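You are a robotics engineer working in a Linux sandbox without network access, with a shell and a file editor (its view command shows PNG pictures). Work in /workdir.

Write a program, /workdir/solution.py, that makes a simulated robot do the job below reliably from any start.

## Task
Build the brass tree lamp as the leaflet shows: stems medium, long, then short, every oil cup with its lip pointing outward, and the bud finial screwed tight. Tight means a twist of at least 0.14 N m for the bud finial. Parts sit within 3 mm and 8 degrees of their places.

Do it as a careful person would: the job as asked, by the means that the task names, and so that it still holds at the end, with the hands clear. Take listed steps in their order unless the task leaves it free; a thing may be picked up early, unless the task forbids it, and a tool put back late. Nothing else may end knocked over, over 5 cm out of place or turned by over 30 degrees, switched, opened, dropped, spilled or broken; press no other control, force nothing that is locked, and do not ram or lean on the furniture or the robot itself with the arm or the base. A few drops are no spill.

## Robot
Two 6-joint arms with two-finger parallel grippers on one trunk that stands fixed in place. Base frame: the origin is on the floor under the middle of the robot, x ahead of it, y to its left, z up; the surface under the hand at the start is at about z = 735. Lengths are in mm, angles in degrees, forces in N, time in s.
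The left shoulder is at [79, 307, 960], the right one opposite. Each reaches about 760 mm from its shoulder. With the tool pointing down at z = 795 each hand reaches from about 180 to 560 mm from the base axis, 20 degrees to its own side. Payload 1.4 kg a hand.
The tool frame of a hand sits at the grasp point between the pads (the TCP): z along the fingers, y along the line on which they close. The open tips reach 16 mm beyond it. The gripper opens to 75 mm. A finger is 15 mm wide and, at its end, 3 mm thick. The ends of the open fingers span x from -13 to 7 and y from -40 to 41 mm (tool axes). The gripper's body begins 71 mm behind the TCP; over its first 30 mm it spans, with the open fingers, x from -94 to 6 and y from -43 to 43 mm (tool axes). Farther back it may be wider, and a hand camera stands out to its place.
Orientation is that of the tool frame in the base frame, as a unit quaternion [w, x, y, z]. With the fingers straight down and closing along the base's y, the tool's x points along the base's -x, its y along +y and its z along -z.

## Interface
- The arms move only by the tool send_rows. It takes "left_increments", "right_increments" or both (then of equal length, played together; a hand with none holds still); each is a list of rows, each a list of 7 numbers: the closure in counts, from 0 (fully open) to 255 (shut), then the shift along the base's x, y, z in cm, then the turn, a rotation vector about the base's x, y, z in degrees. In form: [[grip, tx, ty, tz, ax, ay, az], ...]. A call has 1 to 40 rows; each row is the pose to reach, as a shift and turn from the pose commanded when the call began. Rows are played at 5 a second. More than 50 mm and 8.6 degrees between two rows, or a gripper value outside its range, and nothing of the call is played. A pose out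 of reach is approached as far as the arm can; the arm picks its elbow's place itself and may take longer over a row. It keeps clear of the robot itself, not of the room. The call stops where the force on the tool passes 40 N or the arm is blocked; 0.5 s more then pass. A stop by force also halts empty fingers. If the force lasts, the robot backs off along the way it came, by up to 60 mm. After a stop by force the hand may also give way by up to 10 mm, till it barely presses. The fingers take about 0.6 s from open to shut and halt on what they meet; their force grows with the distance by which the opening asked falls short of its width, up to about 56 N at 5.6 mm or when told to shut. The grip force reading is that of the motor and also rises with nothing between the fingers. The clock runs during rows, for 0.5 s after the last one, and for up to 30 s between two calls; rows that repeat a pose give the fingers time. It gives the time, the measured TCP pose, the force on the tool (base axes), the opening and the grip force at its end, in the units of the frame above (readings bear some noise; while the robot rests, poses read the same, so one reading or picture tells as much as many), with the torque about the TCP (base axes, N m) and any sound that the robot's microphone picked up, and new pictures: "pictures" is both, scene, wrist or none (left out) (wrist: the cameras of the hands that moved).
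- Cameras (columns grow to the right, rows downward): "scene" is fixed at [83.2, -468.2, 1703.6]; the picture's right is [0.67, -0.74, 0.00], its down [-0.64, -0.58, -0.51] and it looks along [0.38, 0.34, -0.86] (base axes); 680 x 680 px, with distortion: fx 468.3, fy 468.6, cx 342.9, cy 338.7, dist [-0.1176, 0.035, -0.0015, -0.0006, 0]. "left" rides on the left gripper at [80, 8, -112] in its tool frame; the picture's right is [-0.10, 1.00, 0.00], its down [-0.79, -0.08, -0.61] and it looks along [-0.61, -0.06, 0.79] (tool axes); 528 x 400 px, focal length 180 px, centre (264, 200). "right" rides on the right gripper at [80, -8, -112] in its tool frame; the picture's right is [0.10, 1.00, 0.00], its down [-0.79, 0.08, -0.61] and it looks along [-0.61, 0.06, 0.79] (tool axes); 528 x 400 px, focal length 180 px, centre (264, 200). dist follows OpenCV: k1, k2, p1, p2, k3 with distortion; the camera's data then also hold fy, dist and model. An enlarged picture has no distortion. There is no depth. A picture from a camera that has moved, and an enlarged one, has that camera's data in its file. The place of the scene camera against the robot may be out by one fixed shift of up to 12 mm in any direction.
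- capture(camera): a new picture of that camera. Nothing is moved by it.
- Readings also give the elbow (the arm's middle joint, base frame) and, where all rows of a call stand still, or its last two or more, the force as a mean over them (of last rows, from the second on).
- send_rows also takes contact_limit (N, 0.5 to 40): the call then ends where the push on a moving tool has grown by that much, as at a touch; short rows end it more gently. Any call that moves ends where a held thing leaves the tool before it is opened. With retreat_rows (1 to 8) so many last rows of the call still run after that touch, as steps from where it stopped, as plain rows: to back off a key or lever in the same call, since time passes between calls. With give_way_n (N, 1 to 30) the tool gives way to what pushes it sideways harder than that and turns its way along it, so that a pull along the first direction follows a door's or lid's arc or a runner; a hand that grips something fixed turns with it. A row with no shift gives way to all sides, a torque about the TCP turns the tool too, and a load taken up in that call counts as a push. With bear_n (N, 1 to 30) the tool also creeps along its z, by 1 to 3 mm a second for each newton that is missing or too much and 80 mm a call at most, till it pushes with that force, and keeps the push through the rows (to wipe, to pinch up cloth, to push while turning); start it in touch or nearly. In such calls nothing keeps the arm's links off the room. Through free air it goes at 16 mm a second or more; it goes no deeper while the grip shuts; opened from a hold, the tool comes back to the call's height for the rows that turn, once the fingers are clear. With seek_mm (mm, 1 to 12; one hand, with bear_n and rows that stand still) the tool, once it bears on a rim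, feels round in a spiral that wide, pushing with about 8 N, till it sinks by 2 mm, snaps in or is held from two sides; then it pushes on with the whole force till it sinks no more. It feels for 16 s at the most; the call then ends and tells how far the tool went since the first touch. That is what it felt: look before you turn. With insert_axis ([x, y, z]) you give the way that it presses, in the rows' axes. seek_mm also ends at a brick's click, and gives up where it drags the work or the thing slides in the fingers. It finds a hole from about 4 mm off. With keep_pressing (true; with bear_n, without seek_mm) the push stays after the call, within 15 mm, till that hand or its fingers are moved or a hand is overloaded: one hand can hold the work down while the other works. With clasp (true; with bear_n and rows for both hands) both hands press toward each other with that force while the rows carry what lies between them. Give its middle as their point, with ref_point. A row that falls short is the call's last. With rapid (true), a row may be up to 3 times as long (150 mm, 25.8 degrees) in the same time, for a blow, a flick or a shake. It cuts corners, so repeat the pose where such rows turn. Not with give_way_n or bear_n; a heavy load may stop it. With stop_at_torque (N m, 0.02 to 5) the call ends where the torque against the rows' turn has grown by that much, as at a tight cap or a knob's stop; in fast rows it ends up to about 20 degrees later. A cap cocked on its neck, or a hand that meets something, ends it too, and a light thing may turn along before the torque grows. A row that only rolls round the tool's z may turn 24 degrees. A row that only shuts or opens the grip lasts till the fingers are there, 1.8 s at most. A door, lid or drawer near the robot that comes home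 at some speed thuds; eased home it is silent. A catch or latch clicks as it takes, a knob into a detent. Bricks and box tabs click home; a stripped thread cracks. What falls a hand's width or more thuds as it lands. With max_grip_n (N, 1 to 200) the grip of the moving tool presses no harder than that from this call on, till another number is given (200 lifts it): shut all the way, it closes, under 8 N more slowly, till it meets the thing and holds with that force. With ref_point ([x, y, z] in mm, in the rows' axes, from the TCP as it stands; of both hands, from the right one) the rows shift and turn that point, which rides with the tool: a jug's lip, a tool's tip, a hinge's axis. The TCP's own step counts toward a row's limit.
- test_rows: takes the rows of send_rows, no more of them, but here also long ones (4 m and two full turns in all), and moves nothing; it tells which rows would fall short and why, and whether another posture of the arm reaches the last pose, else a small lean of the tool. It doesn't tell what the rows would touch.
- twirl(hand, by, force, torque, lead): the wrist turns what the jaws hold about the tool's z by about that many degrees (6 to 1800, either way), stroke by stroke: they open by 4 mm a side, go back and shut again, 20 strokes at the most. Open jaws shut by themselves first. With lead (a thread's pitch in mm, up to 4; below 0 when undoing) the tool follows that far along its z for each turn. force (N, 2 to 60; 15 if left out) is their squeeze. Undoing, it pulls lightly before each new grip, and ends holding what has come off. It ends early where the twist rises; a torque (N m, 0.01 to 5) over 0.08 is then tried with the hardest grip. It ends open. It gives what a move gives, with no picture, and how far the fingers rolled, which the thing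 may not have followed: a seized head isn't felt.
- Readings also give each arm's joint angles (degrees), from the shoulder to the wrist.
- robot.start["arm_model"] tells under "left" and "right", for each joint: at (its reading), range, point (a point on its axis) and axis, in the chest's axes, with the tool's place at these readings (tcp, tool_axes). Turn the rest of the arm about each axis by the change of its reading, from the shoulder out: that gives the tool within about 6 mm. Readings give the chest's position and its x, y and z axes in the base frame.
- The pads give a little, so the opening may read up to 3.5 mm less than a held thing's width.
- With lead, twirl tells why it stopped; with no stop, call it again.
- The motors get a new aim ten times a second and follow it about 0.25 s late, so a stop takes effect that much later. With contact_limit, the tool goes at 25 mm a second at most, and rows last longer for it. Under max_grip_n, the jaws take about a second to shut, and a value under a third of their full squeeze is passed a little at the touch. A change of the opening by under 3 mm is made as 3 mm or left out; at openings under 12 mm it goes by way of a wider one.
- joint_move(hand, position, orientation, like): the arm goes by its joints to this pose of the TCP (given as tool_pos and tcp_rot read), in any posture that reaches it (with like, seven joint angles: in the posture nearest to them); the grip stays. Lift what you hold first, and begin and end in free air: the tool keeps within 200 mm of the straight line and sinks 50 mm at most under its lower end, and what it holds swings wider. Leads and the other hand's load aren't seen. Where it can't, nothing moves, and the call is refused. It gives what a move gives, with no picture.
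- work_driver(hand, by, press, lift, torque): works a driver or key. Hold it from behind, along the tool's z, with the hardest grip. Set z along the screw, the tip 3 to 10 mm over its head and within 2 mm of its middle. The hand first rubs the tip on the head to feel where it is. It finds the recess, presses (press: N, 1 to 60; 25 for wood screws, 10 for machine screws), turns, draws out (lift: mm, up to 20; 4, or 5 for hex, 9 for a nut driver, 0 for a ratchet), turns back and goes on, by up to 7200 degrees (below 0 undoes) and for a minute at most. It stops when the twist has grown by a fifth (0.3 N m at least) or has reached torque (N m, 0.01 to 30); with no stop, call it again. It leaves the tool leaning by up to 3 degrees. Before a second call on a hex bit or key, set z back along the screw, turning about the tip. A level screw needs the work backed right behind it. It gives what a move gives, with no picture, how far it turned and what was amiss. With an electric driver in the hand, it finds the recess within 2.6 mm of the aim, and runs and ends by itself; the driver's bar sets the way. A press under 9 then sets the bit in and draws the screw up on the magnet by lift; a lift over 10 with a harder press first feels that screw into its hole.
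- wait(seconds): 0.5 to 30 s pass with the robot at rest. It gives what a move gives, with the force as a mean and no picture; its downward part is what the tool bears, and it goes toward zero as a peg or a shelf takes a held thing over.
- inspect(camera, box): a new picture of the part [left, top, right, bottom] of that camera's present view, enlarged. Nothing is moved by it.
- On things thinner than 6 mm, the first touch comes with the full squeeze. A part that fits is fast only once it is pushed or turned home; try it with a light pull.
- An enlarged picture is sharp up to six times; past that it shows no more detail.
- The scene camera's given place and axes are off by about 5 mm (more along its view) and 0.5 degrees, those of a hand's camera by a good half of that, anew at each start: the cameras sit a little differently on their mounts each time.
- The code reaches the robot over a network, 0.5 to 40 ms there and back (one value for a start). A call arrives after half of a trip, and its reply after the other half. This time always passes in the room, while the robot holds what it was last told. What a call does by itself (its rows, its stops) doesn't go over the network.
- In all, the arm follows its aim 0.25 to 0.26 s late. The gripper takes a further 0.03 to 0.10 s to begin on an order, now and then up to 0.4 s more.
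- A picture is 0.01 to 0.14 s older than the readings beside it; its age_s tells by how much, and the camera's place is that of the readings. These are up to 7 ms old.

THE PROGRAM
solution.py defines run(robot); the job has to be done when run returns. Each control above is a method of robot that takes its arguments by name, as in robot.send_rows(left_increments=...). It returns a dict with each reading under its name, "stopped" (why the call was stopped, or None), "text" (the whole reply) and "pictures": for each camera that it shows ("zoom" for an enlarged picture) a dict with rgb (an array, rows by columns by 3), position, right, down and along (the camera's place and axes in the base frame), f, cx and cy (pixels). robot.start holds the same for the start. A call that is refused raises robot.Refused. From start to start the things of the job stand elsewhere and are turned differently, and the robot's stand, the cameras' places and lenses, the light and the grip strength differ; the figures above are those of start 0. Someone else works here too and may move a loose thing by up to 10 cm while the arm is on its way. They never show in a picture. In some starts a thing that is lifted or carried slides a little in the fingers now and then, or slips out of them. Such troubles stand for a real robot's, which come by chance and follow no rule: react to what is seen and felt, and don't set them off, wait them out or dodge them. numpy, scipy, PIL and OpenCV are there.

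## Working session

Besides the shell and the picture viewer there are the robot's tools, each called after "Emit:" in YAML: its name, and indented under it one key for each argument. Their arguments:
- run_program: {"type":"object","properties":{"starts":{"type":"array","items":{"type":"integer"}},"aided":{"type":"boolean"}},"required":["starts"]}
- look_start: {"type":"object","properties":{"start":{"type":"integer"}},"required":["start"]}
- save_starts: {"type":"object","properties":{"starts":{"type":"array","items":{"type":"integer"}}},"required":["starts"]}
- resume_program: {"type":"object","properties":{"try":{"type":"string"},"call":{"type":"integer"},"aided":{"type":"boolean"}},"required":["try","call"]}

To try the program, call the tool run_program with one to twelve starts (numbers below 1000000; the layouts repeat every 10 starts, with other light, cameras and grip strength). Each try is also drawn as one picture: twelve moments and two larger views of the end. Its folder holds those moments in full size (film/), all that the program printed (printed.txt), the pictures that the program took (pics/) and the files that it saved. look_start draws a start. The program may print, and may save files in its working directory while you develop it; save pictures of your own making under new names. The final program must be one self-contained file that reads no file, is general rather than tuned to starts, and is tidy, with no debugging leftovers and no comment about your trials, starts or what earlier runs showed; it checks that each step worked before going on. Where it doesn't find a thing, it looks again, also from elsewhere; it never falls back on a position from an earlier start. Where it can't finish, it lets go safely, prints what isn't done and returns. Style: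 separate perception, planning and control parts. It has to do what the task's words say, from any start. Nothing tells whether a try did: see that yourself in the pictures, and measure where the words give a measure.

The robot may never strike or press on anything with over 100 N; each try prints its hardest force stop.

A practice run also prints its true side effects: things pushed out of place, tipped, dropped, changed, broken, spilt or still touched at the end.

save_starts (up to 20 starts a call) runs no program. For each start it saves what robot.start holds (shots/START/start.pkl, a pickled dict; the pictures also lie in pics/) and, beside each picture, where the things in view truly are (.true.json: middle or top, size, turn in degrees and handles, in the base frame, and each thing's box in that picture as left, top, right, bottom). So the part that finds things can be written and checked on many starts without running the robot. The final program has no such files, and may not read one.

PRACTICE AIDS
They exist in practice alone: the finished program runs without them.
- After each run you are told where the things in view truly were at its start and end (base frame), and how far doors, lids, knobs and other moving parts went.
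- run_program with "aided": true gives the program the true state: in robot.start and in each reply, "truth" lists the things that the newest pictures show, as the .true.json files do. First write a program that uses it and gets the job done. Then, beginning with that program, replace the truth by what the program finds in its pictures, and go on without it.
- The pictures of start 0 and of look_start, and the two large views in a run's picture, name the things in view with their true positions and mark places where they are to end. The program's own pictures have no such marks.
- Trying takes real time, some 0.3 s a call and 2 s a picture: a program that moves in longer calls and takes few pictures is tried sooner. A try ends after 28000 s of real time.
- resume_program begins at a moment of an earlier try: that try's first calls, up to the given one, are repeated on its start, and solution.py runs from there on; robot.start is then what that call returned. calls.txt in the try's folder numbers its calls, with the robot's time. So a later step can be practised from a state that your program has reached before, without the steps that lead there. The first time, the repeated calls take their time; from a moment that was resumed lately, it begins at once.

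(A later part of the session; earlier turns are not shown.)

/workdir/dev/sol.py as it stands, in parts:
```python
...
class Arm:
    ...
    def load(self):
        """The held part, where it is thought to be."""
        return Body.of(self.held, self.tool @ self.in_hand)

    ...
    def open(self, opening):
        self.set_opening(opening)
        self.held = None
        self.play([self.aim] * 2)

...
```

Emit:
run_program:
  starts: [117,127,110,112,114,118]
  aided: true

```text
start 117: the program ran to its end; ended at 1208 s after 853 calls; force stops 0; side effects: none; picture: runs/027_start117/film.png
truly, at the start (base frame, mm): medium lamp stem middle [642.0, -250.0, 753.0], turned -125.0 degrees; four-armed crown middle [520.0, 140.0, 759.0], turned -90.0 degrees; brass oil cup middle [416.0, 360.0, 760.0], turned 60.0 degrees; brass oil cup middle [487.0, 366.0, 760.0], turned 100.0 degrees; brass oil cup middle [561.0, 360.0, 760.0], turned 110.0 degrees; brass oil cup middle [398.0, 84.0, 760.0], turned -155.0 degrees; long lamp stem middle [573.0, -425.0, 777.0], turned -90.0 degrees; three-armed crown middle [442.0, -451.0, 759.0], turned -23.0 degrees; brass oil cup middle [349.0, 273.0, 747.0], turned -128.0 degrees; brass oil cup middle [486.0, 275.0, 760.0], turned -110.0 degrees; brass oil cup middle [563.0, 259.0, 760.0], turned -180.0 degrees; short lamp stem middle [342.0, -344.0, 751.0], turned 97.0 degrees; bud finial middle [616.0, -358.0, 752.0], turned 2.0 degrees; lamp foot middle [478.0, -260.0, 863.0], turned -90.0 degrees; green school t-shirt middle [423.0, 561.0, 769.0], its own corners (two of the hem, then the upper outer ends) [[436.0, 528.0, 745.0], [440.0, 554.0, 740.0], [508.0, 619.0, 740.0], [321.0, 534.0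, 740.0]], the middle of its top edge [405.0, 605.0, 741.0], 22% lying open; washing basket middle [420.0, 555.0, 780.0], turned 0.0 degrees
truly, at the end (base frame, mm): medium lamp stem middle [478.0, -260.0, 809.0], turned 158.0 degrees; four-armed crown middle [477.0, -260.0, 843.0], turned -180.0 degrees; brass oil cup middle [538.0, -259.0, 932.0], turned 0.0 degrees; brass oil cup middle [416.0, -321.0, 848.0], turned -135.0 degrees; brass oil cup middle [446.0, -314.0, 932.0], turned -119.0 degrees; brass oil cup middle [537.0, -320.0, 848.0], turned -46.0 degrees; long lamp stem middle [477.0, -260.0, 885.0], turned -136.0 degrees; three-armed crown middle [491.0, -260.0, 927.0], turned -89.0 degrees; brass oil cup middle [445.0, -207.0, 932.0], turned 120.0 degrees; brass oil cup middle [416.0, -201.0, 848.0], turned 135.0 degrees; brass oil cup middle [537.0, -200.0, 848.0], turned 45.0 degrees; short lamp stem middle [477.0, -260.0, 953.0], turned 81.0 degrees; bud finial middle [478.0, -260.0, 993.0], turned -13.0 degrees; green school t-shirt middle [423.0, 561.0, 769.0], its own corners (two of the hem, then the upper outer ends) [[436.0, 528.0, 745.0], [440.0, 554.0, 740.0], [508.0, 619.0, 740.0], [321.0, 534.0, 740.0]], the middle of its top edge [405.0, 605.0, 741.0], 22% lying open; washing basket middle [420.0, 555.0, 780.0], turned 0.0 degrees; lamp foot middle [478.0, -260.0, 863.0], turned -90.0 degrees
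Setback in fitting the four-armed crown: the bud finial needs another grasp
Setback in fitting the three-armed crown: the three-armed crown slipped out of the fingers
The lamp is built and the finial is tight.

start 127: the program ran to its end; ended at 1174 s after 827 calls; force stops 0; side effects: none; picture: runs/027_start127/film.png
truly, at the start (base frame, mm): medium lamp stem middle [642.0, -250.0, 753.0], turned -125.0 degrees; four-armed crown middle [520.0, 140.0, 759.0], turned -90.0 degrees; brass oil cup middle [416.0, 360.0, 760.0], turned 60.0 degrees; brass oil cup middle [487.0, 366.0, 760.0], turned 100.0 degrees; brass oil cup middle [561.0, 360.0, 760.0], turned 110.0 degrees; brass oil cup middle [398.0, 84.0, 760.0], turned -155.0 degrees; long lamp stem middle [573.0, -425.0, 777.0], turned -90.0 degrees; three-armed crown middle [442.0, -451.0, 759.0], turned -23.0 degrees; brass oil cup middle [349.0, 273.0, 747.0], turned -128.0 degrees; brass oil cup middle [486.0, 275.0, 760.0], turned -110.0 degrees; brass oil cup middle [563.0, 259.0, 760.0], turned -180.0 degrees; short lamp stem middle [342.0, -344.0, 751.0], turned 97.0 degrees; bud finial middle [616.0, -358.0, 752.0], turned 2.0 degrees; lamp foot middle [478.0, -260.0, 863.0], turned -90.0 degrees; green school t-shirt middle [423.0, 561.0, 769.0], its own corners (two of the hem, then the upper outer ends) [[436.0, 528.0, 745.0], [440.0, 554.0, 740.0], [508.0, 619.0, 740.0], [321.0, 534.0, 740.0]], the middle of its top edge [405.0, 605.0, 741.0], 22% lying open; washing basket middle [420.0, 555.0, 780.0], turned 0.0 degrees
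truly, at the end (base frame, mm): medium lamp stem middle [478.0, -260.0, 809.0], turned -151.0 degrees; four-armed crown middle [477.0, -260.0, 843.0], turned -180.0 degrees; brass oil cup middle [538.0, -261.0, 932.0], turned 0.0 degrees; brass oil cup middle [416.0, -322.0, 848.0], turned -135.0 degrees; brass oil cup middle [445.0, -314.0, 932.0], turned -121.0 degrees; brass oil cup middle [537.0, -320.0, 848.0], turned -46.0 degrees; long lamp stem middle [477.0, -260.0, 885.0], turned -136.0 degrees; three-armed crown middle [470.0, -249.0, 927.0], turned 29.0 degrees; brass oil cup middle [447.0, -206.0, 932.0], turned 119.0 degrees; brass oil cup middle [416.0, -200.0, 848.0], turned 135.0 degrees; brass oil cup middle [537.0, -200.0, 848.0], turned 45.0 degrees; short lamp stem middle [477.0, -261.0, 953.0], turned -17.0 degrees; bud finial middle [477.0, -260.0, 993.0], turned -54.0 degrees; green school t-shirt middle [423.0, 561.0, 769.0], its own corners (two of the hem, then the upper outer ends) [[436.0, 528.0, 745.0], [440.0, 554.0, 740.0], [508.0, 619.0, 740.0], [321.0, 534.0, 740.0]], the middle of its top edge [405.0, 605.0, 741.0], 22% lying open; washing basket middle [420.0, 555.0, 780.0], turned 0.0 degrees; lamp foot middle [477.0, -260.0, 863.0], turned -90.0 degrees
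Setback in fitting the four-armed crown: the bud finial needs another grasp
The lamp is built and the finial is tight.

start 110: the program ran to its end; ended at 1207 s after 835 calls; force stops 0; side effects: none; picture: runs/027_start110/film.png
truly, at the start (base frame, mm): medium lamp stem middle [669.0, -376.0, 757.0], turned -153.0 degrees; four-armed crown middle [520.0, 140.0, 759.0], turned -90.0 degrees; brass oil cup middle [391.0, 344.0, 760.0], turned 2.0 degrees; brass oil cup middle [487.0, 366.0, 760.0], turned 100.0 degrees; brass oil cup middle [561.0, 360.0, 760.0], turned 110.0 degrees; brass oil cup middle [390.0, 212.0, 760.0], turned 175.0 degrees; long lamp stem middle [637.0, -515.0, 750.0], turned 88.0 degrees; three-armed crown middle [428.0, -476.0, 759.0], turned -12.0 degrees; brass oil cup middle [360.0, 303.0, 751.0], turned 46.0 degrees; brass oil cup middle [486.0, 275.0, 760.0], turned -110.0 degrees; brass oil cup middle [563.0, 272.0, 760.0], turned -30.0 degrees; short lamp stem middle [551.0, -473.0, 761.0], turned -163.0 degrees; bud finial middle [672.0, -294.0, 748.0], turned -57.0 degrees; green school t-shirt middle [423.0, 561.0, 769.0], its own corners (two of the hem, then the upper outer ends) [[436.0, 528.0, 745.0], [440.0, 554.0, 740.0], [508.0, 619.0, 740.0], [321.0, 534.0, 740.0]], the middle of its top edge [405.0, 605.0, 741.0], 22% lying open; washing basket middle [420.0, 555.0, 780.0], turned 0.0 degrees; lamp foot middle [478.0, -260.0, 863.0], turned -90.0 degrees
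truly, at the end (base frame, mm): medium lamp stem middle [476.0, -260.0, 809.0], turned -151.0 degrees; four-armed crown middle [476.0, -260.0, 843.0], turned -180.0 degrees; brass oil cup middle [537.0, -260.0, 932.0], turned 0.0 degrees; brass oil cup middle [417.0, -321.0, 848.0], turned -134.0 degrees; brass oil cup middle [446.0, -205.0, 932.0], turned 119.0 degrees; brass oil cup middle [535.0, -198.0, 848.0], turned 45.0 degrees; long lamp stem middle [476.0, -260.0, 885.0], turned -113.0 degrees; three-armed crown middle [469.0, -247.0, 927.0], turned 29.0 degrees; brass oil cup middle [444.0, -313.0, 932.0], turned -121.0 degrees; brass oil cup middle [416.0, -200.0, 848.0], turned 135.0 degrees; brass oil cup middle [537.0, -319.0, 848.0], turned -46.0 degrees; short lamp stem middle [476.0, -260.0, 953.0], turned -147.0 degrees; bud finial middle [477.0, -260.0, 993.0], turned -22.0 degrees; green school t-shirt middle [423.0, 561.0, 769.0], its own corners (two of the hem, then the upper outer ends) [[436.0, 528.0, 745.0], [440.0, 554.0, 740.0], [508.0, 619.0, 740.0], [321.0, 534.0, 740.0]], the middle of its top edge [405.0, 605.0, 741.0], 22% lying open; washing basket middle [420.0, 555.0, 780.0], turned 0.0 degrees; lamp parts board middle [488.0, 230.0, 741.0], turned -90.0 degrees
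The lamp is built and the finial is tight.

start 112: the program ran to its end; ended at 1296 s after 914 calls; force stops 0; side effects: none; picture: runs/027_start112/film.png
truly, at the start (base frame, mm): medium lamp stem middle [627.0, -308.0, 757.0], turned -52.0 degrees; four-armed crown middle [520.0, 90.0, 759.0], turned -90.0 degrees; brass oil cup middle [356.0, 339.0, 747.0], turned 55.0 degrees; brass oil cup middle [445.0, 304.0, 760.0], turned 176.0 degrees; brass oil cup middle [561.0, 310.0, 760.0], turned 110.0 degrees; brass oil cup middle [390.0, 46.0, 760.0], turned -81.0 degrees; long lamp stem middle [493.0, -492.0, 777.0], turned -43.0 degrees; three-armed crown middle [369.0, -536.0, 759.0], turned 159.0 degrees; brass oil cup middle [414.0, 219.0, 760.0], turned -80.0 degrees; brass oil cup middle [486.0, 225.0, 760.0], turned -110.0 degrees; brass oil cup middle [563.0, 222.0, 760.0], turned -30.0 degrees; short lamp stem middle [641.0, -552.0, 751.0], turned -99.0 degrees; bud finial middle [668.0, -220.0, 748.0], turned -67.0 degrees; green school t-shirt middle [423.0, 511.0, 769.0], its own corners (two of the hem, then the upper outer ends) [[436.0, 478.0, 745.0], [440.0, 504.0, 740.0], [508.0, 569.0, 740.0], [321.0, 484.0, 740.0]], the middle of its top edge [405.0, 555.0, 741.0], 22% lying open; washing basket middle [420.0, 505.0, 780.0], turned 0.0 degrees; lamp foot middle [478.0, -310.0, 863.0], turned -90.0 degrees
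truly, at the end (base frame, mm): medium lamp stem middle [478.0, -310.0, 809.0], turned -17.0 degrees; four-armed crown middle [478.0, -310.0, 843.0], turned 180.0 degrees; brass oil cup middle [446.0, -363.0, 932.0], turned -121.0 degrees; brass oil cup middle [537.0, -370.0, 848.0], turned -46.0 degrees; brass oil cup middle [540.0, -312.0, 932.0], turned -1.0 degrees; brass oil cup middle [539.0, -249.0, 848.0], turned 45.0 degrees; long lamp stem middle [478.0, -310.0, 885.0], turned -33.0 degrees; three-armed crown middle [471.0, -322.0, 927.0], turned 149.0 degrees; brass oil cup middle [417.0, -371.0, 848.0], turned -134.0 degrees; brass oil cup middle [418.0, -250.0, 848.0], turned 135.0 degrees; brass oil cup middle [448.0, -256.0, 932.0], turned 119.0 degrees; short lamp stem middle [478.0, -310.0, 953.0], turned -112.0 degrees; bud finial middle [478.0, -310.0, 993.0], turned -45.0 degrees; green school t-shirt middle [423.0, 511.0, 769.0], its own corners (two of the hem, then the upper outer ends) [[436.0, 478.0, 745.0], [440.0, 504.0, 740.0], [508.0, 569.0, 740.0], [321.0, 484.0, 740.0]], the middle of its top edge [405.0, 555.0, 741.0], 22% lying open; washing basket middle [420.0, 505.0, 780.0], turned 0.0 degrees; lamp foot middle [478.0, -310.0, 863.0], turned -90.0 degrees
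Setback in setting a cup on the four-armed crown: the oil cup slipped out of the fingers
Setback in setting a cup on the three-armed crown: the oil cup needs another grasp
Setback in setting a cup on the three-armed crown: the oil cup is not under the hand
Setback in setting a cup on the three-armed crown: the oil cup is not under the hand
Setback in setting a cup on the three-armed crown: the oil cup needs another grasp
Setback in setting a cup on the three-armed crown: the oil cup needs another grasp
Setback in setting a cup on the three-armed crown: the oil cup needs another grasp
The lamp is built and the finial is tight.

start 114: the program ran to its end; ended at 1258 s after 908 calls; force stops 0; side effects: none; picture: runs/027_start114/film.png
truly, at the start (base frame, mm): medium lamp stem middle [637.0, -380.0, 757.0], turned -36.0 degrees; four-armed crown middle [452.0, 62.0, 759.0], turned 97.0 degrees; brass oil cup middle [352.0, 372.0, 747.0], turned -95.0 degrees; brass oil cup middle [487.0, 366.0, 760.0], turned 100.0 degrees; brass oil cup middle [561.0, 360.0, 760.0], turned 110.0 degrees; brass oil cup middle [380.0, 196.0, 760.0], turned 120.0 degrees; long lamp stem middle [560.0, -467.0, 777.0], turned 139.0 degrees; three-armed crown middle [407.0, -448.0, 759.0], turned -179.0 degrees; brass oil cup middle [343.0, 275.0, 747.0], turned 168.0 degrees; brass oil cup middle [486.0, 275.0, 760.0], turned -110.0 degrees; brass oil cup middle [563.0, 272.0, 760.0], turned -30.0 degrees; short lamp stem middle [547.0, -548.0, 751.0], turned 167.0 degrees; bud finial middle [625.0, -298.0, 748.0], turned 122.0 degrees; lamp foot middle [478.0, -260.0, 863.0], turned -90.0 degrees; green school t-shirt middle [423.0, 561.0, 769.0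], its own corners (two of the hem, then the upper outer ends) [[436.0, 528.0, 745.0], [440.0, 554.0, 740.0], [508.0, 619.0, 740.0], [321.0, 534.0, 740.0]], the middle of its top edge [405.0, 605.0, 741.0], 22% lying open; washing basket middle [420.0, 555.0, 780.0], turned 0.0 degrees
truly, at the end (base frame, mm): medium lamp stem middle [477.0, -259.0, 809.0], turned -54.0 degrees; four-armed crown middle [477.0, -260.0, 843.0], turned 90.0 degrees; brass oil cup middle [445.0, -314.0, 932.0], turned -120.0 degrees; brass oil cup middle [416.0, -320.0, 848.0], turned -135.0 degrees; brass oil cup middle [447.0, -207.0, 932.0], turned 119.0 degrees; brass oil cup middle [537.0, -199.0, 848.0], turned 45.0 degrees; long lamp stem middle [476.0, -260.0, 885.0], turned 81.0 degrees; three-armed crown middle [491.0, -260.0, 927.0], turned -90.0 degrees; brass oil cup middle [539.0, -260.0, 932.0], turned 0.0 degrees; brass oil cup middle [416.0, -199.0, 848.0], turned 136.0 degrees; brass oil cup middle [537.0, -320.0, 848.0], turned -48.0 degrees; short lamp stem middle [477.0, -260.0, 953.0], turned -34.0 degrees; bud finial middle [477.0, -260.0, 993.0], turned -44.0 degrees; green school t-shirt middle [423.0, 561.0, 769.0], its own corners (two of the hem, then the upper outer ends) [[436.0, 528.0, 745.0], [440.0, 554.0, 740.0], [508.0, 619.0, 740.0], [321.0, 534.0, 740.0]], the middle of its top edge [405.0, 605.0, 741.0], 22% lying open; washing basket middle [420.0, 555.0, 780.0], turned 0.0 degrees; lamp foot middle [477.0, -260.0, 863.0], turned -90.0 degrees
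Setback in setting a cup on the three-armed crown: the oil cup needs another grasp
Setback in fitting the bud finial: the bud finial does not go into its place
The lamp is built and the finial is tight.

start 118: the program ran to its end; ended at 1199 s after 827 calls; force stops 0; side effects: none; picture: runs/027_start118/film.png
truly, at the start (base frame, mm): medium lamp stem middle [646.0, -233.0, 753.0], turned 91.0 degrees; four-armed crown middle [516.0, 241.0, 759.0], turned -87.0 degrees; brass oil cup middle [401.0, 456.0, 760.0], turned 63.0 degrees; brass oil cup middle [472.0, 465.0, 760.0], turned 103.0 degrees; brass oil cup middle [546.0, 463.0, 760.0], turned 113.0 degrees; brass oil cup middle [380.0, 192.0, 760.0], turned 157.0 degrees; long lamp stem middle [482.0, -424.0, 777.0], turned 86.0 degrees; three-armed crown middle [451.0, -323.0, 759.0], turned -180.0 degrees; brass oil cup middle [380.0, 330.0, 760.0], turned 51.0 degrees; brass oil cup middle [475.0, 374.0, 760.0], turned -107.0 degrees; brass oil cup middle [552.0, 375.0, 760.0], turned -27.0 degrees; short lamp stem middle [573.0, -390.0, 761.0], turned -90.0 degrees; bud finial middle [654.0, -175.0, 748.0], turned -111.0 degrees; washing basket middle [420.0, 655.0, 780.0], turned 0.0 degrees; green school t-shirt middle [423.0, 661.0, 769.0], its own corners (two of the hem, then the upper outer ends) [[436.0, 628.0, 745.0], [440.0, 654.0, 740.0], [508.0, 719.0, 740.0], [321.0, 634.0, 740.0]], the middle of its top edge [405.0, 705.0, 741.0], 22% lying open; lamp parts board middle [480.0, 329.0, 741.0], turned -87.0 degrees
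truly, at the end (base frame, mm): medium lamp stem middle [478.0, -162.0, 809.0], turned 3.0 degrees; four-armed crown middle [478.0, -162.0, 843.0], turned -90.0 degrees; brass oil cup middle [539.0, -161.0, 932.0], turned -1.0 degrees; brass oil cup middle [448.0, -108.0, 932.0], turned 120.0 degrees; brass oil cup middle [448.0, -215.0, 932.0], turned -120.0 degrees; brass oil cup middle [538.0, -100.0, 848.0], turned 46.0 degrees; long lamp stem middle [478.0, -161.0, 885.0], turned 113.0 degrees; three-armed crown middle [471.0, -173.0, 927.0], turned 150.0 degrees; brass oil cup middle [539.0, -222.0, 848.0], turned -47.0 degrees; brass oil cup middle [417.0, -223.0, 848.0], turned -135.0 degrees; brass oil cup middle [417.0, -101.0, 848.0], turned 135.0 degrees; short lamp stem middle [478.0, -161.0, 953.0], turned -36.0 degrees; bud finial middle [478.0, -161.0, 993.0], turned 84.0 degrees; lamp parts board middle [480.0, 329.0, 741.0], turned -87.0 degrees; leaflet middle [674.0, 321.0, 882.0], turned -88.0 degrees; lamp work board middle [488.0, -231.0, 747.0], turned -90.0 degrees
Setback in fitting the four-armed crown: the four-armed crown needs another grasp
The lamp is built and the finial is tight.
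```

```bash
cd /workdir; for r in 117 110 114 118; do echo == $r; grep -E "HOOK|MOVE (bud|long|short|med)|gripped (bud|long|short|med)|in hand (bud|long|short|med)|SETBACK" runs/027_start$r/log.txt | uniq -f3 | cut -c1-150 | head -24; done; python3 -c "
import json
for s in (8,18):
  for t in json.load(open(f'shots/{s}/pics/000_scene.true.json'))['things']:
    if 'leaflet' in t['name']: print(t)"
```

```text
== 117
[61 78s c56] HOOK askew medium stem
[61 78s c56] MOVE medium stem(644,-250 t83) r c29 a=119 wp=43 az=31 -> (389,-90 t90)
[69 119s c56] gripped medium stem width 37.0 of 37.2 [ 0.06  0.28  0.19 -0.1   0.11  0.86]
[71 121s c56] in hand medium stem 0.75 [-3.98  0.87 -6.58 -0.34 -2.58 -0.26] width 37.0
[76 130s c57] in hand medium stem 0.95 [-0.5   0.56 -0.58  0.05 -0.35 -0.36] width 37.0
[84 137s c57] MOVE medium stem(369,-75 t91) r c5 a=-114 wp=23 az=-234 -> goal
[93 152s c57] gripped medium stem width 38.0 of 37.2 [-0.04  0.14  0.07 -0.19 -0.31  0.88]
[95 154s c57] in hand medium stem 0.94 [ 0.09  0.92 -0.21  0.14  0.13 -0.2 ] width 38.0
[97 159s c57] in hand medium stem 0.90 [-0.06 -1.43  0.14 -0.61  0.17  1.39] width 38.0
[117 181s c59] MOVE bud finial(618,-358 t128) r c9 a=148 wp=20 az=3 -> (345,-74 t102)
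[120 187s c60] SETBACK the bud finial needs another grasp 
[120 187s c62] MOVE bud finial(616,-359 t132) r c16 a=172 wp=41 az=11 -> (347,-72 t120)
[128 198s c62] gripped bud finial width 26.7 of 27.0 [ 0.04 -0.31 -0.1   1.14 -0.23  1.74]
[130 200s c62] in hand bud finial 0.86 [-0.56 -3.21 -0.06  0.37 -0.08 -0.05] width 26.7
[136 215s c62] in hand bud finial 0.77 [ 0.61  2.81  0.07  0.55  0.18 -0.15] width 26.7
[397 534s c94] HOOK blocked
[419 556s c95] MOVE long stem(575,-425 t0) r c3 a=56 wp=56 az=42 -> goal
[427 566s c96] gripped long stem width 31.4 of 31.4 [-0.23  0.29 -0.25 -0.06 -0.77  0.72]
[429 568s c96] in hand long stem 0.69 [ 0.39 -2.2  -0.54  0.57 -0.49 -0.67] width 31.4
[432 576s c96] in hand long stem 0.91 [-0.3   0.77  0.41  0.36  0.42  0.7 ] width 31.0
[460 608s c98] SETBACK the three-armed crown slipped out of the fingers 
[662 846s c115] MOVE short stem(344,-342 t86) r c24 a=135 wp=50 az=8 -> (400,-487 t0)
[670 857s c115] gripped short stem width 31.7 of 32.6 [-0.07  0.    0.19  0.31  0.35  0.4 ]
[672 859s c115] in hand short stem 0.88 [-0.3   0.41 -0.3   1.   -0.13  0.56] width 31.0
== 110
[61 82s c63] MOVE medium stem(664,-382 t0) r c21 a=39 wp=39 az=-7 -> (388,-88 t0)
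[69 123s c63] gripped medium stem width 36.5 of 37.2 [-0.06 -0.21 -0.   -0.05  0.37  0.33]
[71 125s c63] in hand medium stem 0.73 [-0.08 -0.16  0.06 -1.7   0.27  0.47] width 36.1
[76 135s c64] in hand medium stem 0.70 [ 0.01  3.02 -0.02  1.57 -0.07  1.76] width 36.1
[84 142s c64] MOVE medium stem(385,-92 t0) r c13 a=56 wp=55 az=30 -> goal
[92 151s c64] gripped medium stem width 36.1 of 37.2 [-0.04  0.05 -0.18 -0.52  0.17 -0.85]
[94 153s c64] in hand medium stem 0.78 [-0.05 -0.92  0.07 -0.47  0.12  0.71] width 36.1
[96 156s c65] in hand medium stem 0.91 [-0.17  3.55  0.22  3.74  0.1   1.9 ] width 35.7
[114 176s c65] HOOK askew long stem
[114 176s c66] HOOK askew bud finial
[357 484s c97] HOOK blocked
[357 484s c97] MOVE short stem(545,-477 t0) r c14 a=45 wp=45 az=-19 -> (376,-71 t0)
[365 495s c97] gripped short stem width 31.2 of 32.6 [-0.2  -0.18  0.02  0.5   0.48  0.46]
[367 497s c97] in hand short stem 0.75 [-0.13 -1.55  0.13 -1.04  0.4   0.18] width 31.2
[373 512s c98] in hand short stem 0.68 [ 0.23  0.29 -0.22  4.83 -0.38 -0.93] width 31.2
[381 520s c98] HOOK askew long stem
[381 520s c98] MOVE long stem(632,-523 t90) r c21 a=-45 wp=45 az=-27 -> (400,75 t0)
[389 535s c99] gripped long stem width 31.9 of 31.4 [-0.4  -0.28 -0.03  0.32  0.38  0.77]
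[391 537s c99] in hand long stem 0.47 [ 1.5  -1.1   2.16  1.03  9.32 -0.21] width 31.9
[396 547s c100] in hand long stem 0.34 [ 1.6   0.89  1.15  0.07 -2.25  0.16] width 31.9
[417 569s c102] MOVE long stem(414,84 t1) r c3 a=56 wp=55 az=49 -> goal
[426 586s c102] gripped long stem width 31.2 of 31.4 [ 0.08 -0.3  -0.09  0.86 -0.29 -0.11]
[428 587s c102] in hand long stem 0.92 [-0.14 -0.79  0.21 -0.41  0.3  -0.07] width 31.2
[430 591s c102] in hand long stem 0.93 [-0.03  0.54  0.03  0.37 -0.02 -0.44] width 31.2
== 114
[65 82s c59] MOVE medium stem(632,-379 t0) r c16 a=32 wp=32 az=-7 -> (484,-495 t0)
[73 121s c59] gripped medium stem width 37.2 of 37.2 [-0.04  0.21  0.07 -0.03  0.05 -1.34]
[75 123s c59] in hand medium stem 0.75 [ 0.14  1.71 -0.09 -0.24 -0.19  0.3 ] width 36.9
[80 128s c59] in hand medium stem 0.87 [-0.15 -2.18  0.09  0.02  0.21  0.19] width 36.9
[88 135s c59] MOVE medium stem(481,-493 t0) r c7 a=57 wp=57 az=-5 -> goal
[96 144s c60] gripped medium stem width 37.8 of 37.2 [-0.13  0.03 -0.06  1.19  1.87 -0.72]
[98 145s c60] in hand medium stem 0.73 [-0.03 -0.35  0.05  0.32  0.16 -1.34] width 37.8
[100 149s c60] in hand medium stem 0.79 [-0.02  0.36  0.03  0.02 -0.14  0.27] width 37.8
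[126 173s c62] HOOK askew bud finial
[126 173s c62] MOVE bud finial(621,-297 t96) r c37 a=-79 wp=24 az=-35 -> (259,-638 t90)
[135 190s c63] gripped bud finial width 25.5 of 27.0 [ 0.13  0.53  0.21 -0.88  0.63  0.27]
[137 192s c64] in hand bud finial 0.28 [-0.25 -0.86 -3.49 -5.95  0.93 -4.23] width 25.5
[142 199s c64] in hand bud finial 0.29 [-0.37 -0.57 -3.45 -5.98  0.89 -4.21] width 25.5
[406 522s c97] HOOK blocked
[406 522s c97] MOVE short stem(546,-549 t92) r c20 a=-56 wp=37 az=-103 -> (353,-66 t90)
[414 536s c97] gripped short stem width 31.2 of 32.6 [0.22 0.13 0.24 0.71 0.45 2.25]
[416 538s c97] in hand short stem 0.90 [-0.08  0.6  -0.12  1.62 -0.05  0.95] width 31.2
[422 554s c98] in hand short stem 0.89 [-0.11  0.31 -0.15  0.09  0.06  0.02] width 31.2
[429 562s c98] MOVE long stem(557,-467 t0) r c4 a=56 wp=55 az=60 -> goal
[437 576s c99] gripped long stem width 31.2 of 31.4 [-0.32 -0.2   0.16  0.14 -0.25  0.48]
[439 578s c99] in hand long stem 0.75 [-0.39 -1.57  0.58 -0.3   0.39 -2.01] width 31.2
[441 581s c99] in hand long stem 0.84 [ 0.53  1.07 -0.75  0.31 -0.62  0.08] width 31.2
[500 646s c104] SETBACK the oil cup needs another grasp 
[671 853s c121] MOVE short stem(369,-60 t90) r c14 a=-98 wp=8 az=38 -> goal
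== 118
[61 79s c58] HOOK askew medium stem
[61 79s c59] MOVE medium stem(644,-215 t91) r c27 a=125 wp=33 az=21 -> (350,-561 t90)
[69 118s c59] gripped medium stem width 38.5 of 37.2 [-0.03 -0.19 -0.05  0.13 -0.31 -1.16]
[71 119s c59] in hand medium stem 0.81 [-0.11 -0.23 -0.28 -0.83 -0.28 -1.52] width 38.5
[76 127s c59] in hand medium stem 0.88 [-0.05 -0.24 -0.19  0.15  0.05 -0.09] width 38.5
[83 133s c59] MOVE medium stem(365,-547 t90) r c5 a=-114 wp=24 az=51 -> goal
[91 145s c59] gripped medium stem width 37.8 of 37.2 [-0.26  0.05  0.12 -0.02 -1.29 -1.71]
[93 147s c59] in hand medium stem 0.84 [-0.14 -0.25  0.32  0.15 -0.2  -1.38] width 37.8
[95 151s c59] in hand medium stem 0.90 [ 0.07 -0.81 -0.13 -0.49  0.09  0.99] width 37.8
[117 178s c61] HOOK askew bud finial
[117 178s c61] MOVE bud finial(646,-157 t88) r c33 a=-43 wp=44 az=55 -> (376,-528 t0)
[125 190s c62] gripped bud finial width 26.0 of 27.0 [ 0.05 -0.17 -0.02  0.4   0.26  1.73]
[127 192s c62] in hand bud finial 0.47 [-1.04  4.16  0.63 -1.87 -1.22  2.24] width 25.5
[132 200s c62] in hand bud finial 0.43 [-0.82  2.84  0.35  1.41  0.2   0.66] width 25.5
[142 216s c63] SETBACK the four-armed crown needs another grasp 
[403 544s c91] HOOK blocked
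[403 544s c91] MOVE short stem(582,-378 t0) r c14 a=45 wp=45 az=-8 -> (292,14 t0)
[411 554s c92] gripped short stem width 31.8 of 32.6 [-0.11  0.15  0.04 -1.3  -0.15  0.47]
[413 555s c92] in hand short stem 0.73 [-0.14 -2.74  0.13 -1.65  0.23 -0.85] width 31.8
[419 570s c92] in hand short stem 0.66 [ 0.01  1.59 -0.01  0.36  0.1   0.36] width 31.2
[427 578s c93] MOVE long stem(498,-420 t0) r c3 a=56 wp=56 az=-10 -> goal
[435 593s c93] gripped long stem width 31.0 of 31.4 [-0.2   0.11 -0.22 -0.42 -0.45  1.59]
[437 595s c93] in hand long stem 0.80 [ 0.24 -0.8  -0.35 -0.37 -0.14 -1.  ] width 31.0
[439 598s c93] in hand long stem 0.89 [-0.14  0.94  0.21  0.01  0.18  0.18] width 31.0
```

```bash
cd /workdir && awk '/CKPT setting a cup on the three/{f=1} f' runs/027_start112/log.txt | grep -v -E "line up|sight|fit learn|entered|seated|down F|inserted|stroke|twist" | cut -c1-170 | head -90
```

```text
[427 565s c104] ==== CKPT setting a cup on the three-armed crown
[427 565s c105] MOVE oil cup(587,290 t0) l c19 a=32 wp=32 az=62 -> (484,18 t0)
[430 573s c106] look oil cup 0.88 [ 0.73 -0.17 -4.16  0.97  0.34 -0.83]
[432 575s c106] look oil cup 0.86 [ 0.02  0.03 -0.24  0.14  0.03  0.1 ]
[435 580s c106] gripped oil cup width 42.2 of 41.0 [ 0.15  0.01  0.15  0.05  0.13 -0.55]
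[437 582s c106] in hand oil cup 0.72 [ 0.35  0.32  0.25  0.46 -0.   -0.95] width 42.2
[442 588s c106] in hand oil cup 0.84 [ 0.2  -0.15  0.26 -0.29 -0.05  0.41] width 42.2
[449 594s c107] look oil cup 0.89 [-0.17 -0.58  0.63  0.39 -0.41 -1.81]
[449 594s c107] MOVE oil cup(484,18 t1) r c3 a=24 wp=24 az=21 -> goal
[453 601s c107] look oil cup 0.96 [ 0.08  0.21 -0.93 -1.82  9.04  0.82]
[455 603s c107] look oil cup 0.97 [ 0.    0.06  0.27 -0.91  0.71  0.39]
[458 608s c107] gripped oil cup width 40.3 of 41.0 [-0.05  0.15  0.07  0.67  0.01 -0.63]
[460 610s c108] in hand oil cup 0.84 [ 0.01  0.35  0.08  0.56  0.01 -2.14] width 40.3
[462 613s c108] in hand oil cup 0.78 [-0.12 -0.94  0.03  0.19  0.07  5.44] width 40.3
[475 625s c109] crown back 0.0
[481 629s c109] CHECK oil cup 0.74 0.90 [-0.31 -0.35  0.19  0.7  -0.83 -0.22] base [ 0.1  -0.03 -0.17  1.03 -2.04 -1.53]
[481 629s c109] ==== CKPT setting a cup on the three-armed crown
[481 629s c111] MOVE oil cup(592,202 t53) l c21 a=90 wp=37 az=-15 -> (298,2 t53)
[484 634s c111] look oil cup 0.75 [ 88.74 -21.64  68.75   0.09  -1.82  -0.81]
[484 634s c111] SETBACK the oil cup needs another grasp 
[484 634s c111] ==== CKPT setting a cup on the three-armed crown
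[484 634s c112] MOVE oil cup(379,328 t56) l c28 a=-51 wp=13 az=-74 -> (412,30 t0)
[487 639s c113] look oil cup 0.56 [-0.1   2.56  1.04 -2.27  0.28 -2.18]
[489 641s c114] look oil cup 0.40 [-0.13 -0.35 19.05  2.81  7.11  2.57]
[489 641s c114] SETBACK the oil cup is not under the hand 
[489 641s c114] ==== CKPT setting a cup on the three-armed crown
[496 647s c116]   found oil cup [377.67 327.64 749.86] tilt 59 yaw 50 match 0.70
[502 653s c119]   found oil cup [377.94 327.23 749.28] tilt 55 yaw 53 match 0.72
[502 653s c121] MOVE oil cup(378,327 t55) l c35 a=-51 wp=14 az=-74 -> (412,30 t0)
[505 662s c122] look oil cup 0.55 [-0.54  2.2   0.57 -1.05 -1.06 -1.09]
[507 664s c122] look oil cup 0.39 [-0.15 -0.64 17.62  2.87  6.88  2.08]
[507 664s c122] SETBACK the oil cup is not under the hand 
[507 664s c122] ==== CKPT setting a cup on the three-armed crown
[514 670s c125]   found oil cup [377.37 327.22 750.57] tilt 56 yaw 53 match 0.73
[520 677s c128]   found oil cup [377.99 327.01 749.49] tilt 56 yaw 53 match 0.71
[520 677s c129] MOVE oil cup(378,327 t56) l c43 a=82 wp=36 az=-261 -> (297,2 t56)
[523 684s c129] look oil cup 0.72 [ 0.85 -0.18 -1.35 -1.34 -0.08  0.77]
[525 686s c129] look oil cup 0.79 [ 0.1   0.14  0.39 -1.05  4.43 -3.87]
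[528 691s c129] gripped oil cup width 42.2 of 41.0 [-0.06  0.09 -0.04 -1.12 -0.92 -0.26]
[530 693s c130] in hand oil cup 0.57 [14.53  0.47  2.32  0.41 -0.16 -1.39] width 42.2
[535 701s c130] in hand oil cup 0.75 [-0.67 -1.66 -0.62 -0.99 -0.09  0.72] width 42.2
[542 708s c131] look oil cup 0.62 [-68.1   74.05 -63.73  -0.57   2.62  -1.47]
[542 708s c131] MOVE oil cup(304,-2 t56) r c5 a=24 wp=32 az=-44 -> goal
[546 716s c131] look oil cup 0.70 [ 77.96 -72.02  70.11  -2.74   8.43   1.08]
[546 716s c131] STRAY [369.86 370.73 755.  ] area 4171 cut 3.0 scale 0.77
[546 716s c131] SETBACK the oil cup needs another grasp 
[546 716s c131] ==== CKPT setting a cup on the three-armed crown
[577 748s c149]   found oil cup [304.45  -1.68 750.23] tilt 56 yaw 90 match 0.76
[577 748s c149]   found oil cup [591.7  200.17 762.3 ] tilt 56 yaw -111 match 0.79
[577 748s c149]   found bud finial [ 671.5  -232.06  751.39] tilt 86 yaw -118 match 0.76
[577 748s c149]   found short stem [ 634.25 -559.83  751.87] tilt 90 yaw 31 match 0.84
[577 748s c150] MOVE oil cup(304,-2 t56) r c18 a=-24 wp=34 az=-235 -> goal
[581 770s c150] look oil cup 0.89 [ 96.61 -93.36  92.09  -2.18   6.23  -1.88]
[581 770s c150] SETBACK the oil cup needs another grasp 
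[581 770s c150] ==== CKPT setting a cup on the three-armed crown
[581 770s c151] MOVE oil cup(302,5 t55) r c21 a=24 wp=32 az=-48 -> goal
[584 776s c152] look oil cup 0.74 [ 1.92  0.72  0.98  1.54 -0.51  1.36]
[586 778s c152] look oil cup 0.72 [ 0.62 -0.25  0.54 -0.42  0.78  0.74]
[589 783s c152] gripped oil cup width 41.1 of 41.0 [-0.15 -0.43  0.09  0.15  0.52 -1.57]
[591 785s c152] in hand oil cup 0.70 [ 2.38  1.07  2.88  0.98 -0.32 -1.78] width 41.1
[593 791s c152] in hand oil cup 0.82 [-1.35 -2.5  -1.66 -1.01  0.26  1.42] width 41.1
[603 803s c153] crown back 0.0
[609 806s c154] CHECK oil cup 0.79 0.95 [-0.56 -0.41  0.53  0.16 -0.64 -0.5 ] base [-0.    0.18 -0.03  0.45 -1.14 -1.18]
[609 806s c154] ==== CKPT setting a cup on the three-armed crown
[609 806s c155] MOVE oil cup(592,200 t56) l c75 a=87 wp=43 az=10 -> (312,1 t56)
[612 812s c155] look oil cup 0.72 [33.3  -8.39 22.44 -0.37  1.63 -0.26]
[612 812s c155] SETBACK the oil cup needs another grasp 
[612 812s c155] ==== CKPT setting a cup on the three-armed crown
[612 812s c156] MOVE oil cup(591,202 t55) l c57 a=98 wp=43 az=-15 -> (305,4 t55)
[615 815s c156] look oil cup 0.71 [-7.95  2.75 -5.73  0.81  0.32 -0.16]
[617 817s c156] look oil cup 0.67 [-1.61  0.45 -1.4  -0.76  0.44 -0.54]
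[620 822s c156] gripped oil cup width 42.2 of 41.0 [ 0.03 -0.16 -0.25  0.3  -0.53  1.15]
[622 824s c156] in hand oil cup 0.76 [-2.84 -0.11 -0.75  0.68 -0.35  0.1 ] width 42.2
[627 830s c157] in hand oil cup 0.73 [-1.61  0.78 -0.33  0.77 -0.12 -0.15] width 42.2
[634 836s c157] look oil cup 0.79 [ -2.16 -17.46   4.77  -3.04 -10.12  -7.46]
[634 836s c157] MOVE oil cup(300,-16 t56) r c20 a=-24 wp=32 az=76 -> (304,-6 t0)
[638 847s c158] look oil cup 0.93 [-0.41  4.32 -3.19 -0.19 15.45  1.94]
[640 849s c158] look oil cup 0.92 [ 0.22  0.13  0.09 -0.03 -2.04  2.68]
[643 854s c158] gripped oil cup width 40.7 of 41.0 [ 0.13  0.03  0.3  -0.11  0.91 -0.09]
[645 856s c158] in hand oil cup 0.94 [ 1.44  1.4  -1.04 -1.14 -0.17  1.27] width 40.7
[650 862s c159] in hand oil cup 0.69 [ 0.4   0.06 -0.22  1.4  -0.2  -1.8 ] width 40.7
[657 869s c159] look oil cup 0.92 [-0.   -0.12 -0.13  0.71 -0.99 -0.18]
[657 869s c159] MOVE oil cup(305,-7 t0) r c5 a=24 wp=24 az=90 -> goal
[660 872s c160] look oil cup 0.85 [ 0.49  0.19  0.08 -0.77  1.87 -1.37]
[662 874s c160] look oil cup 0.87 [-0.01  0.06  0.05 -0.93 -0.5   0.25]
[665 879s c160] gripped oil cup width 41.8 of 41.0 [ 0.3  -0.06  0.13  0.44 -0.14  0.54]
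[667 881s c160] in hand oil cup 0.75 [-0.24  0.47 -0.37  0.35  0.11 -0.69] width 41.8
[669 886s c160] in hand oil cup 0.85 [-1.87 -0.4  -4.16 -0.34 -0.02  0.57] width 41.1
[679 898s c161] crown back 0.0
[685 901s c162] CHECK oil cup 0.85 0.93 [ 0.06  0.05  0.81  0.22 -0.09 -0.04] base [-0.1  -0.99 -0.11  0.78 -2.17 -0.93]
```

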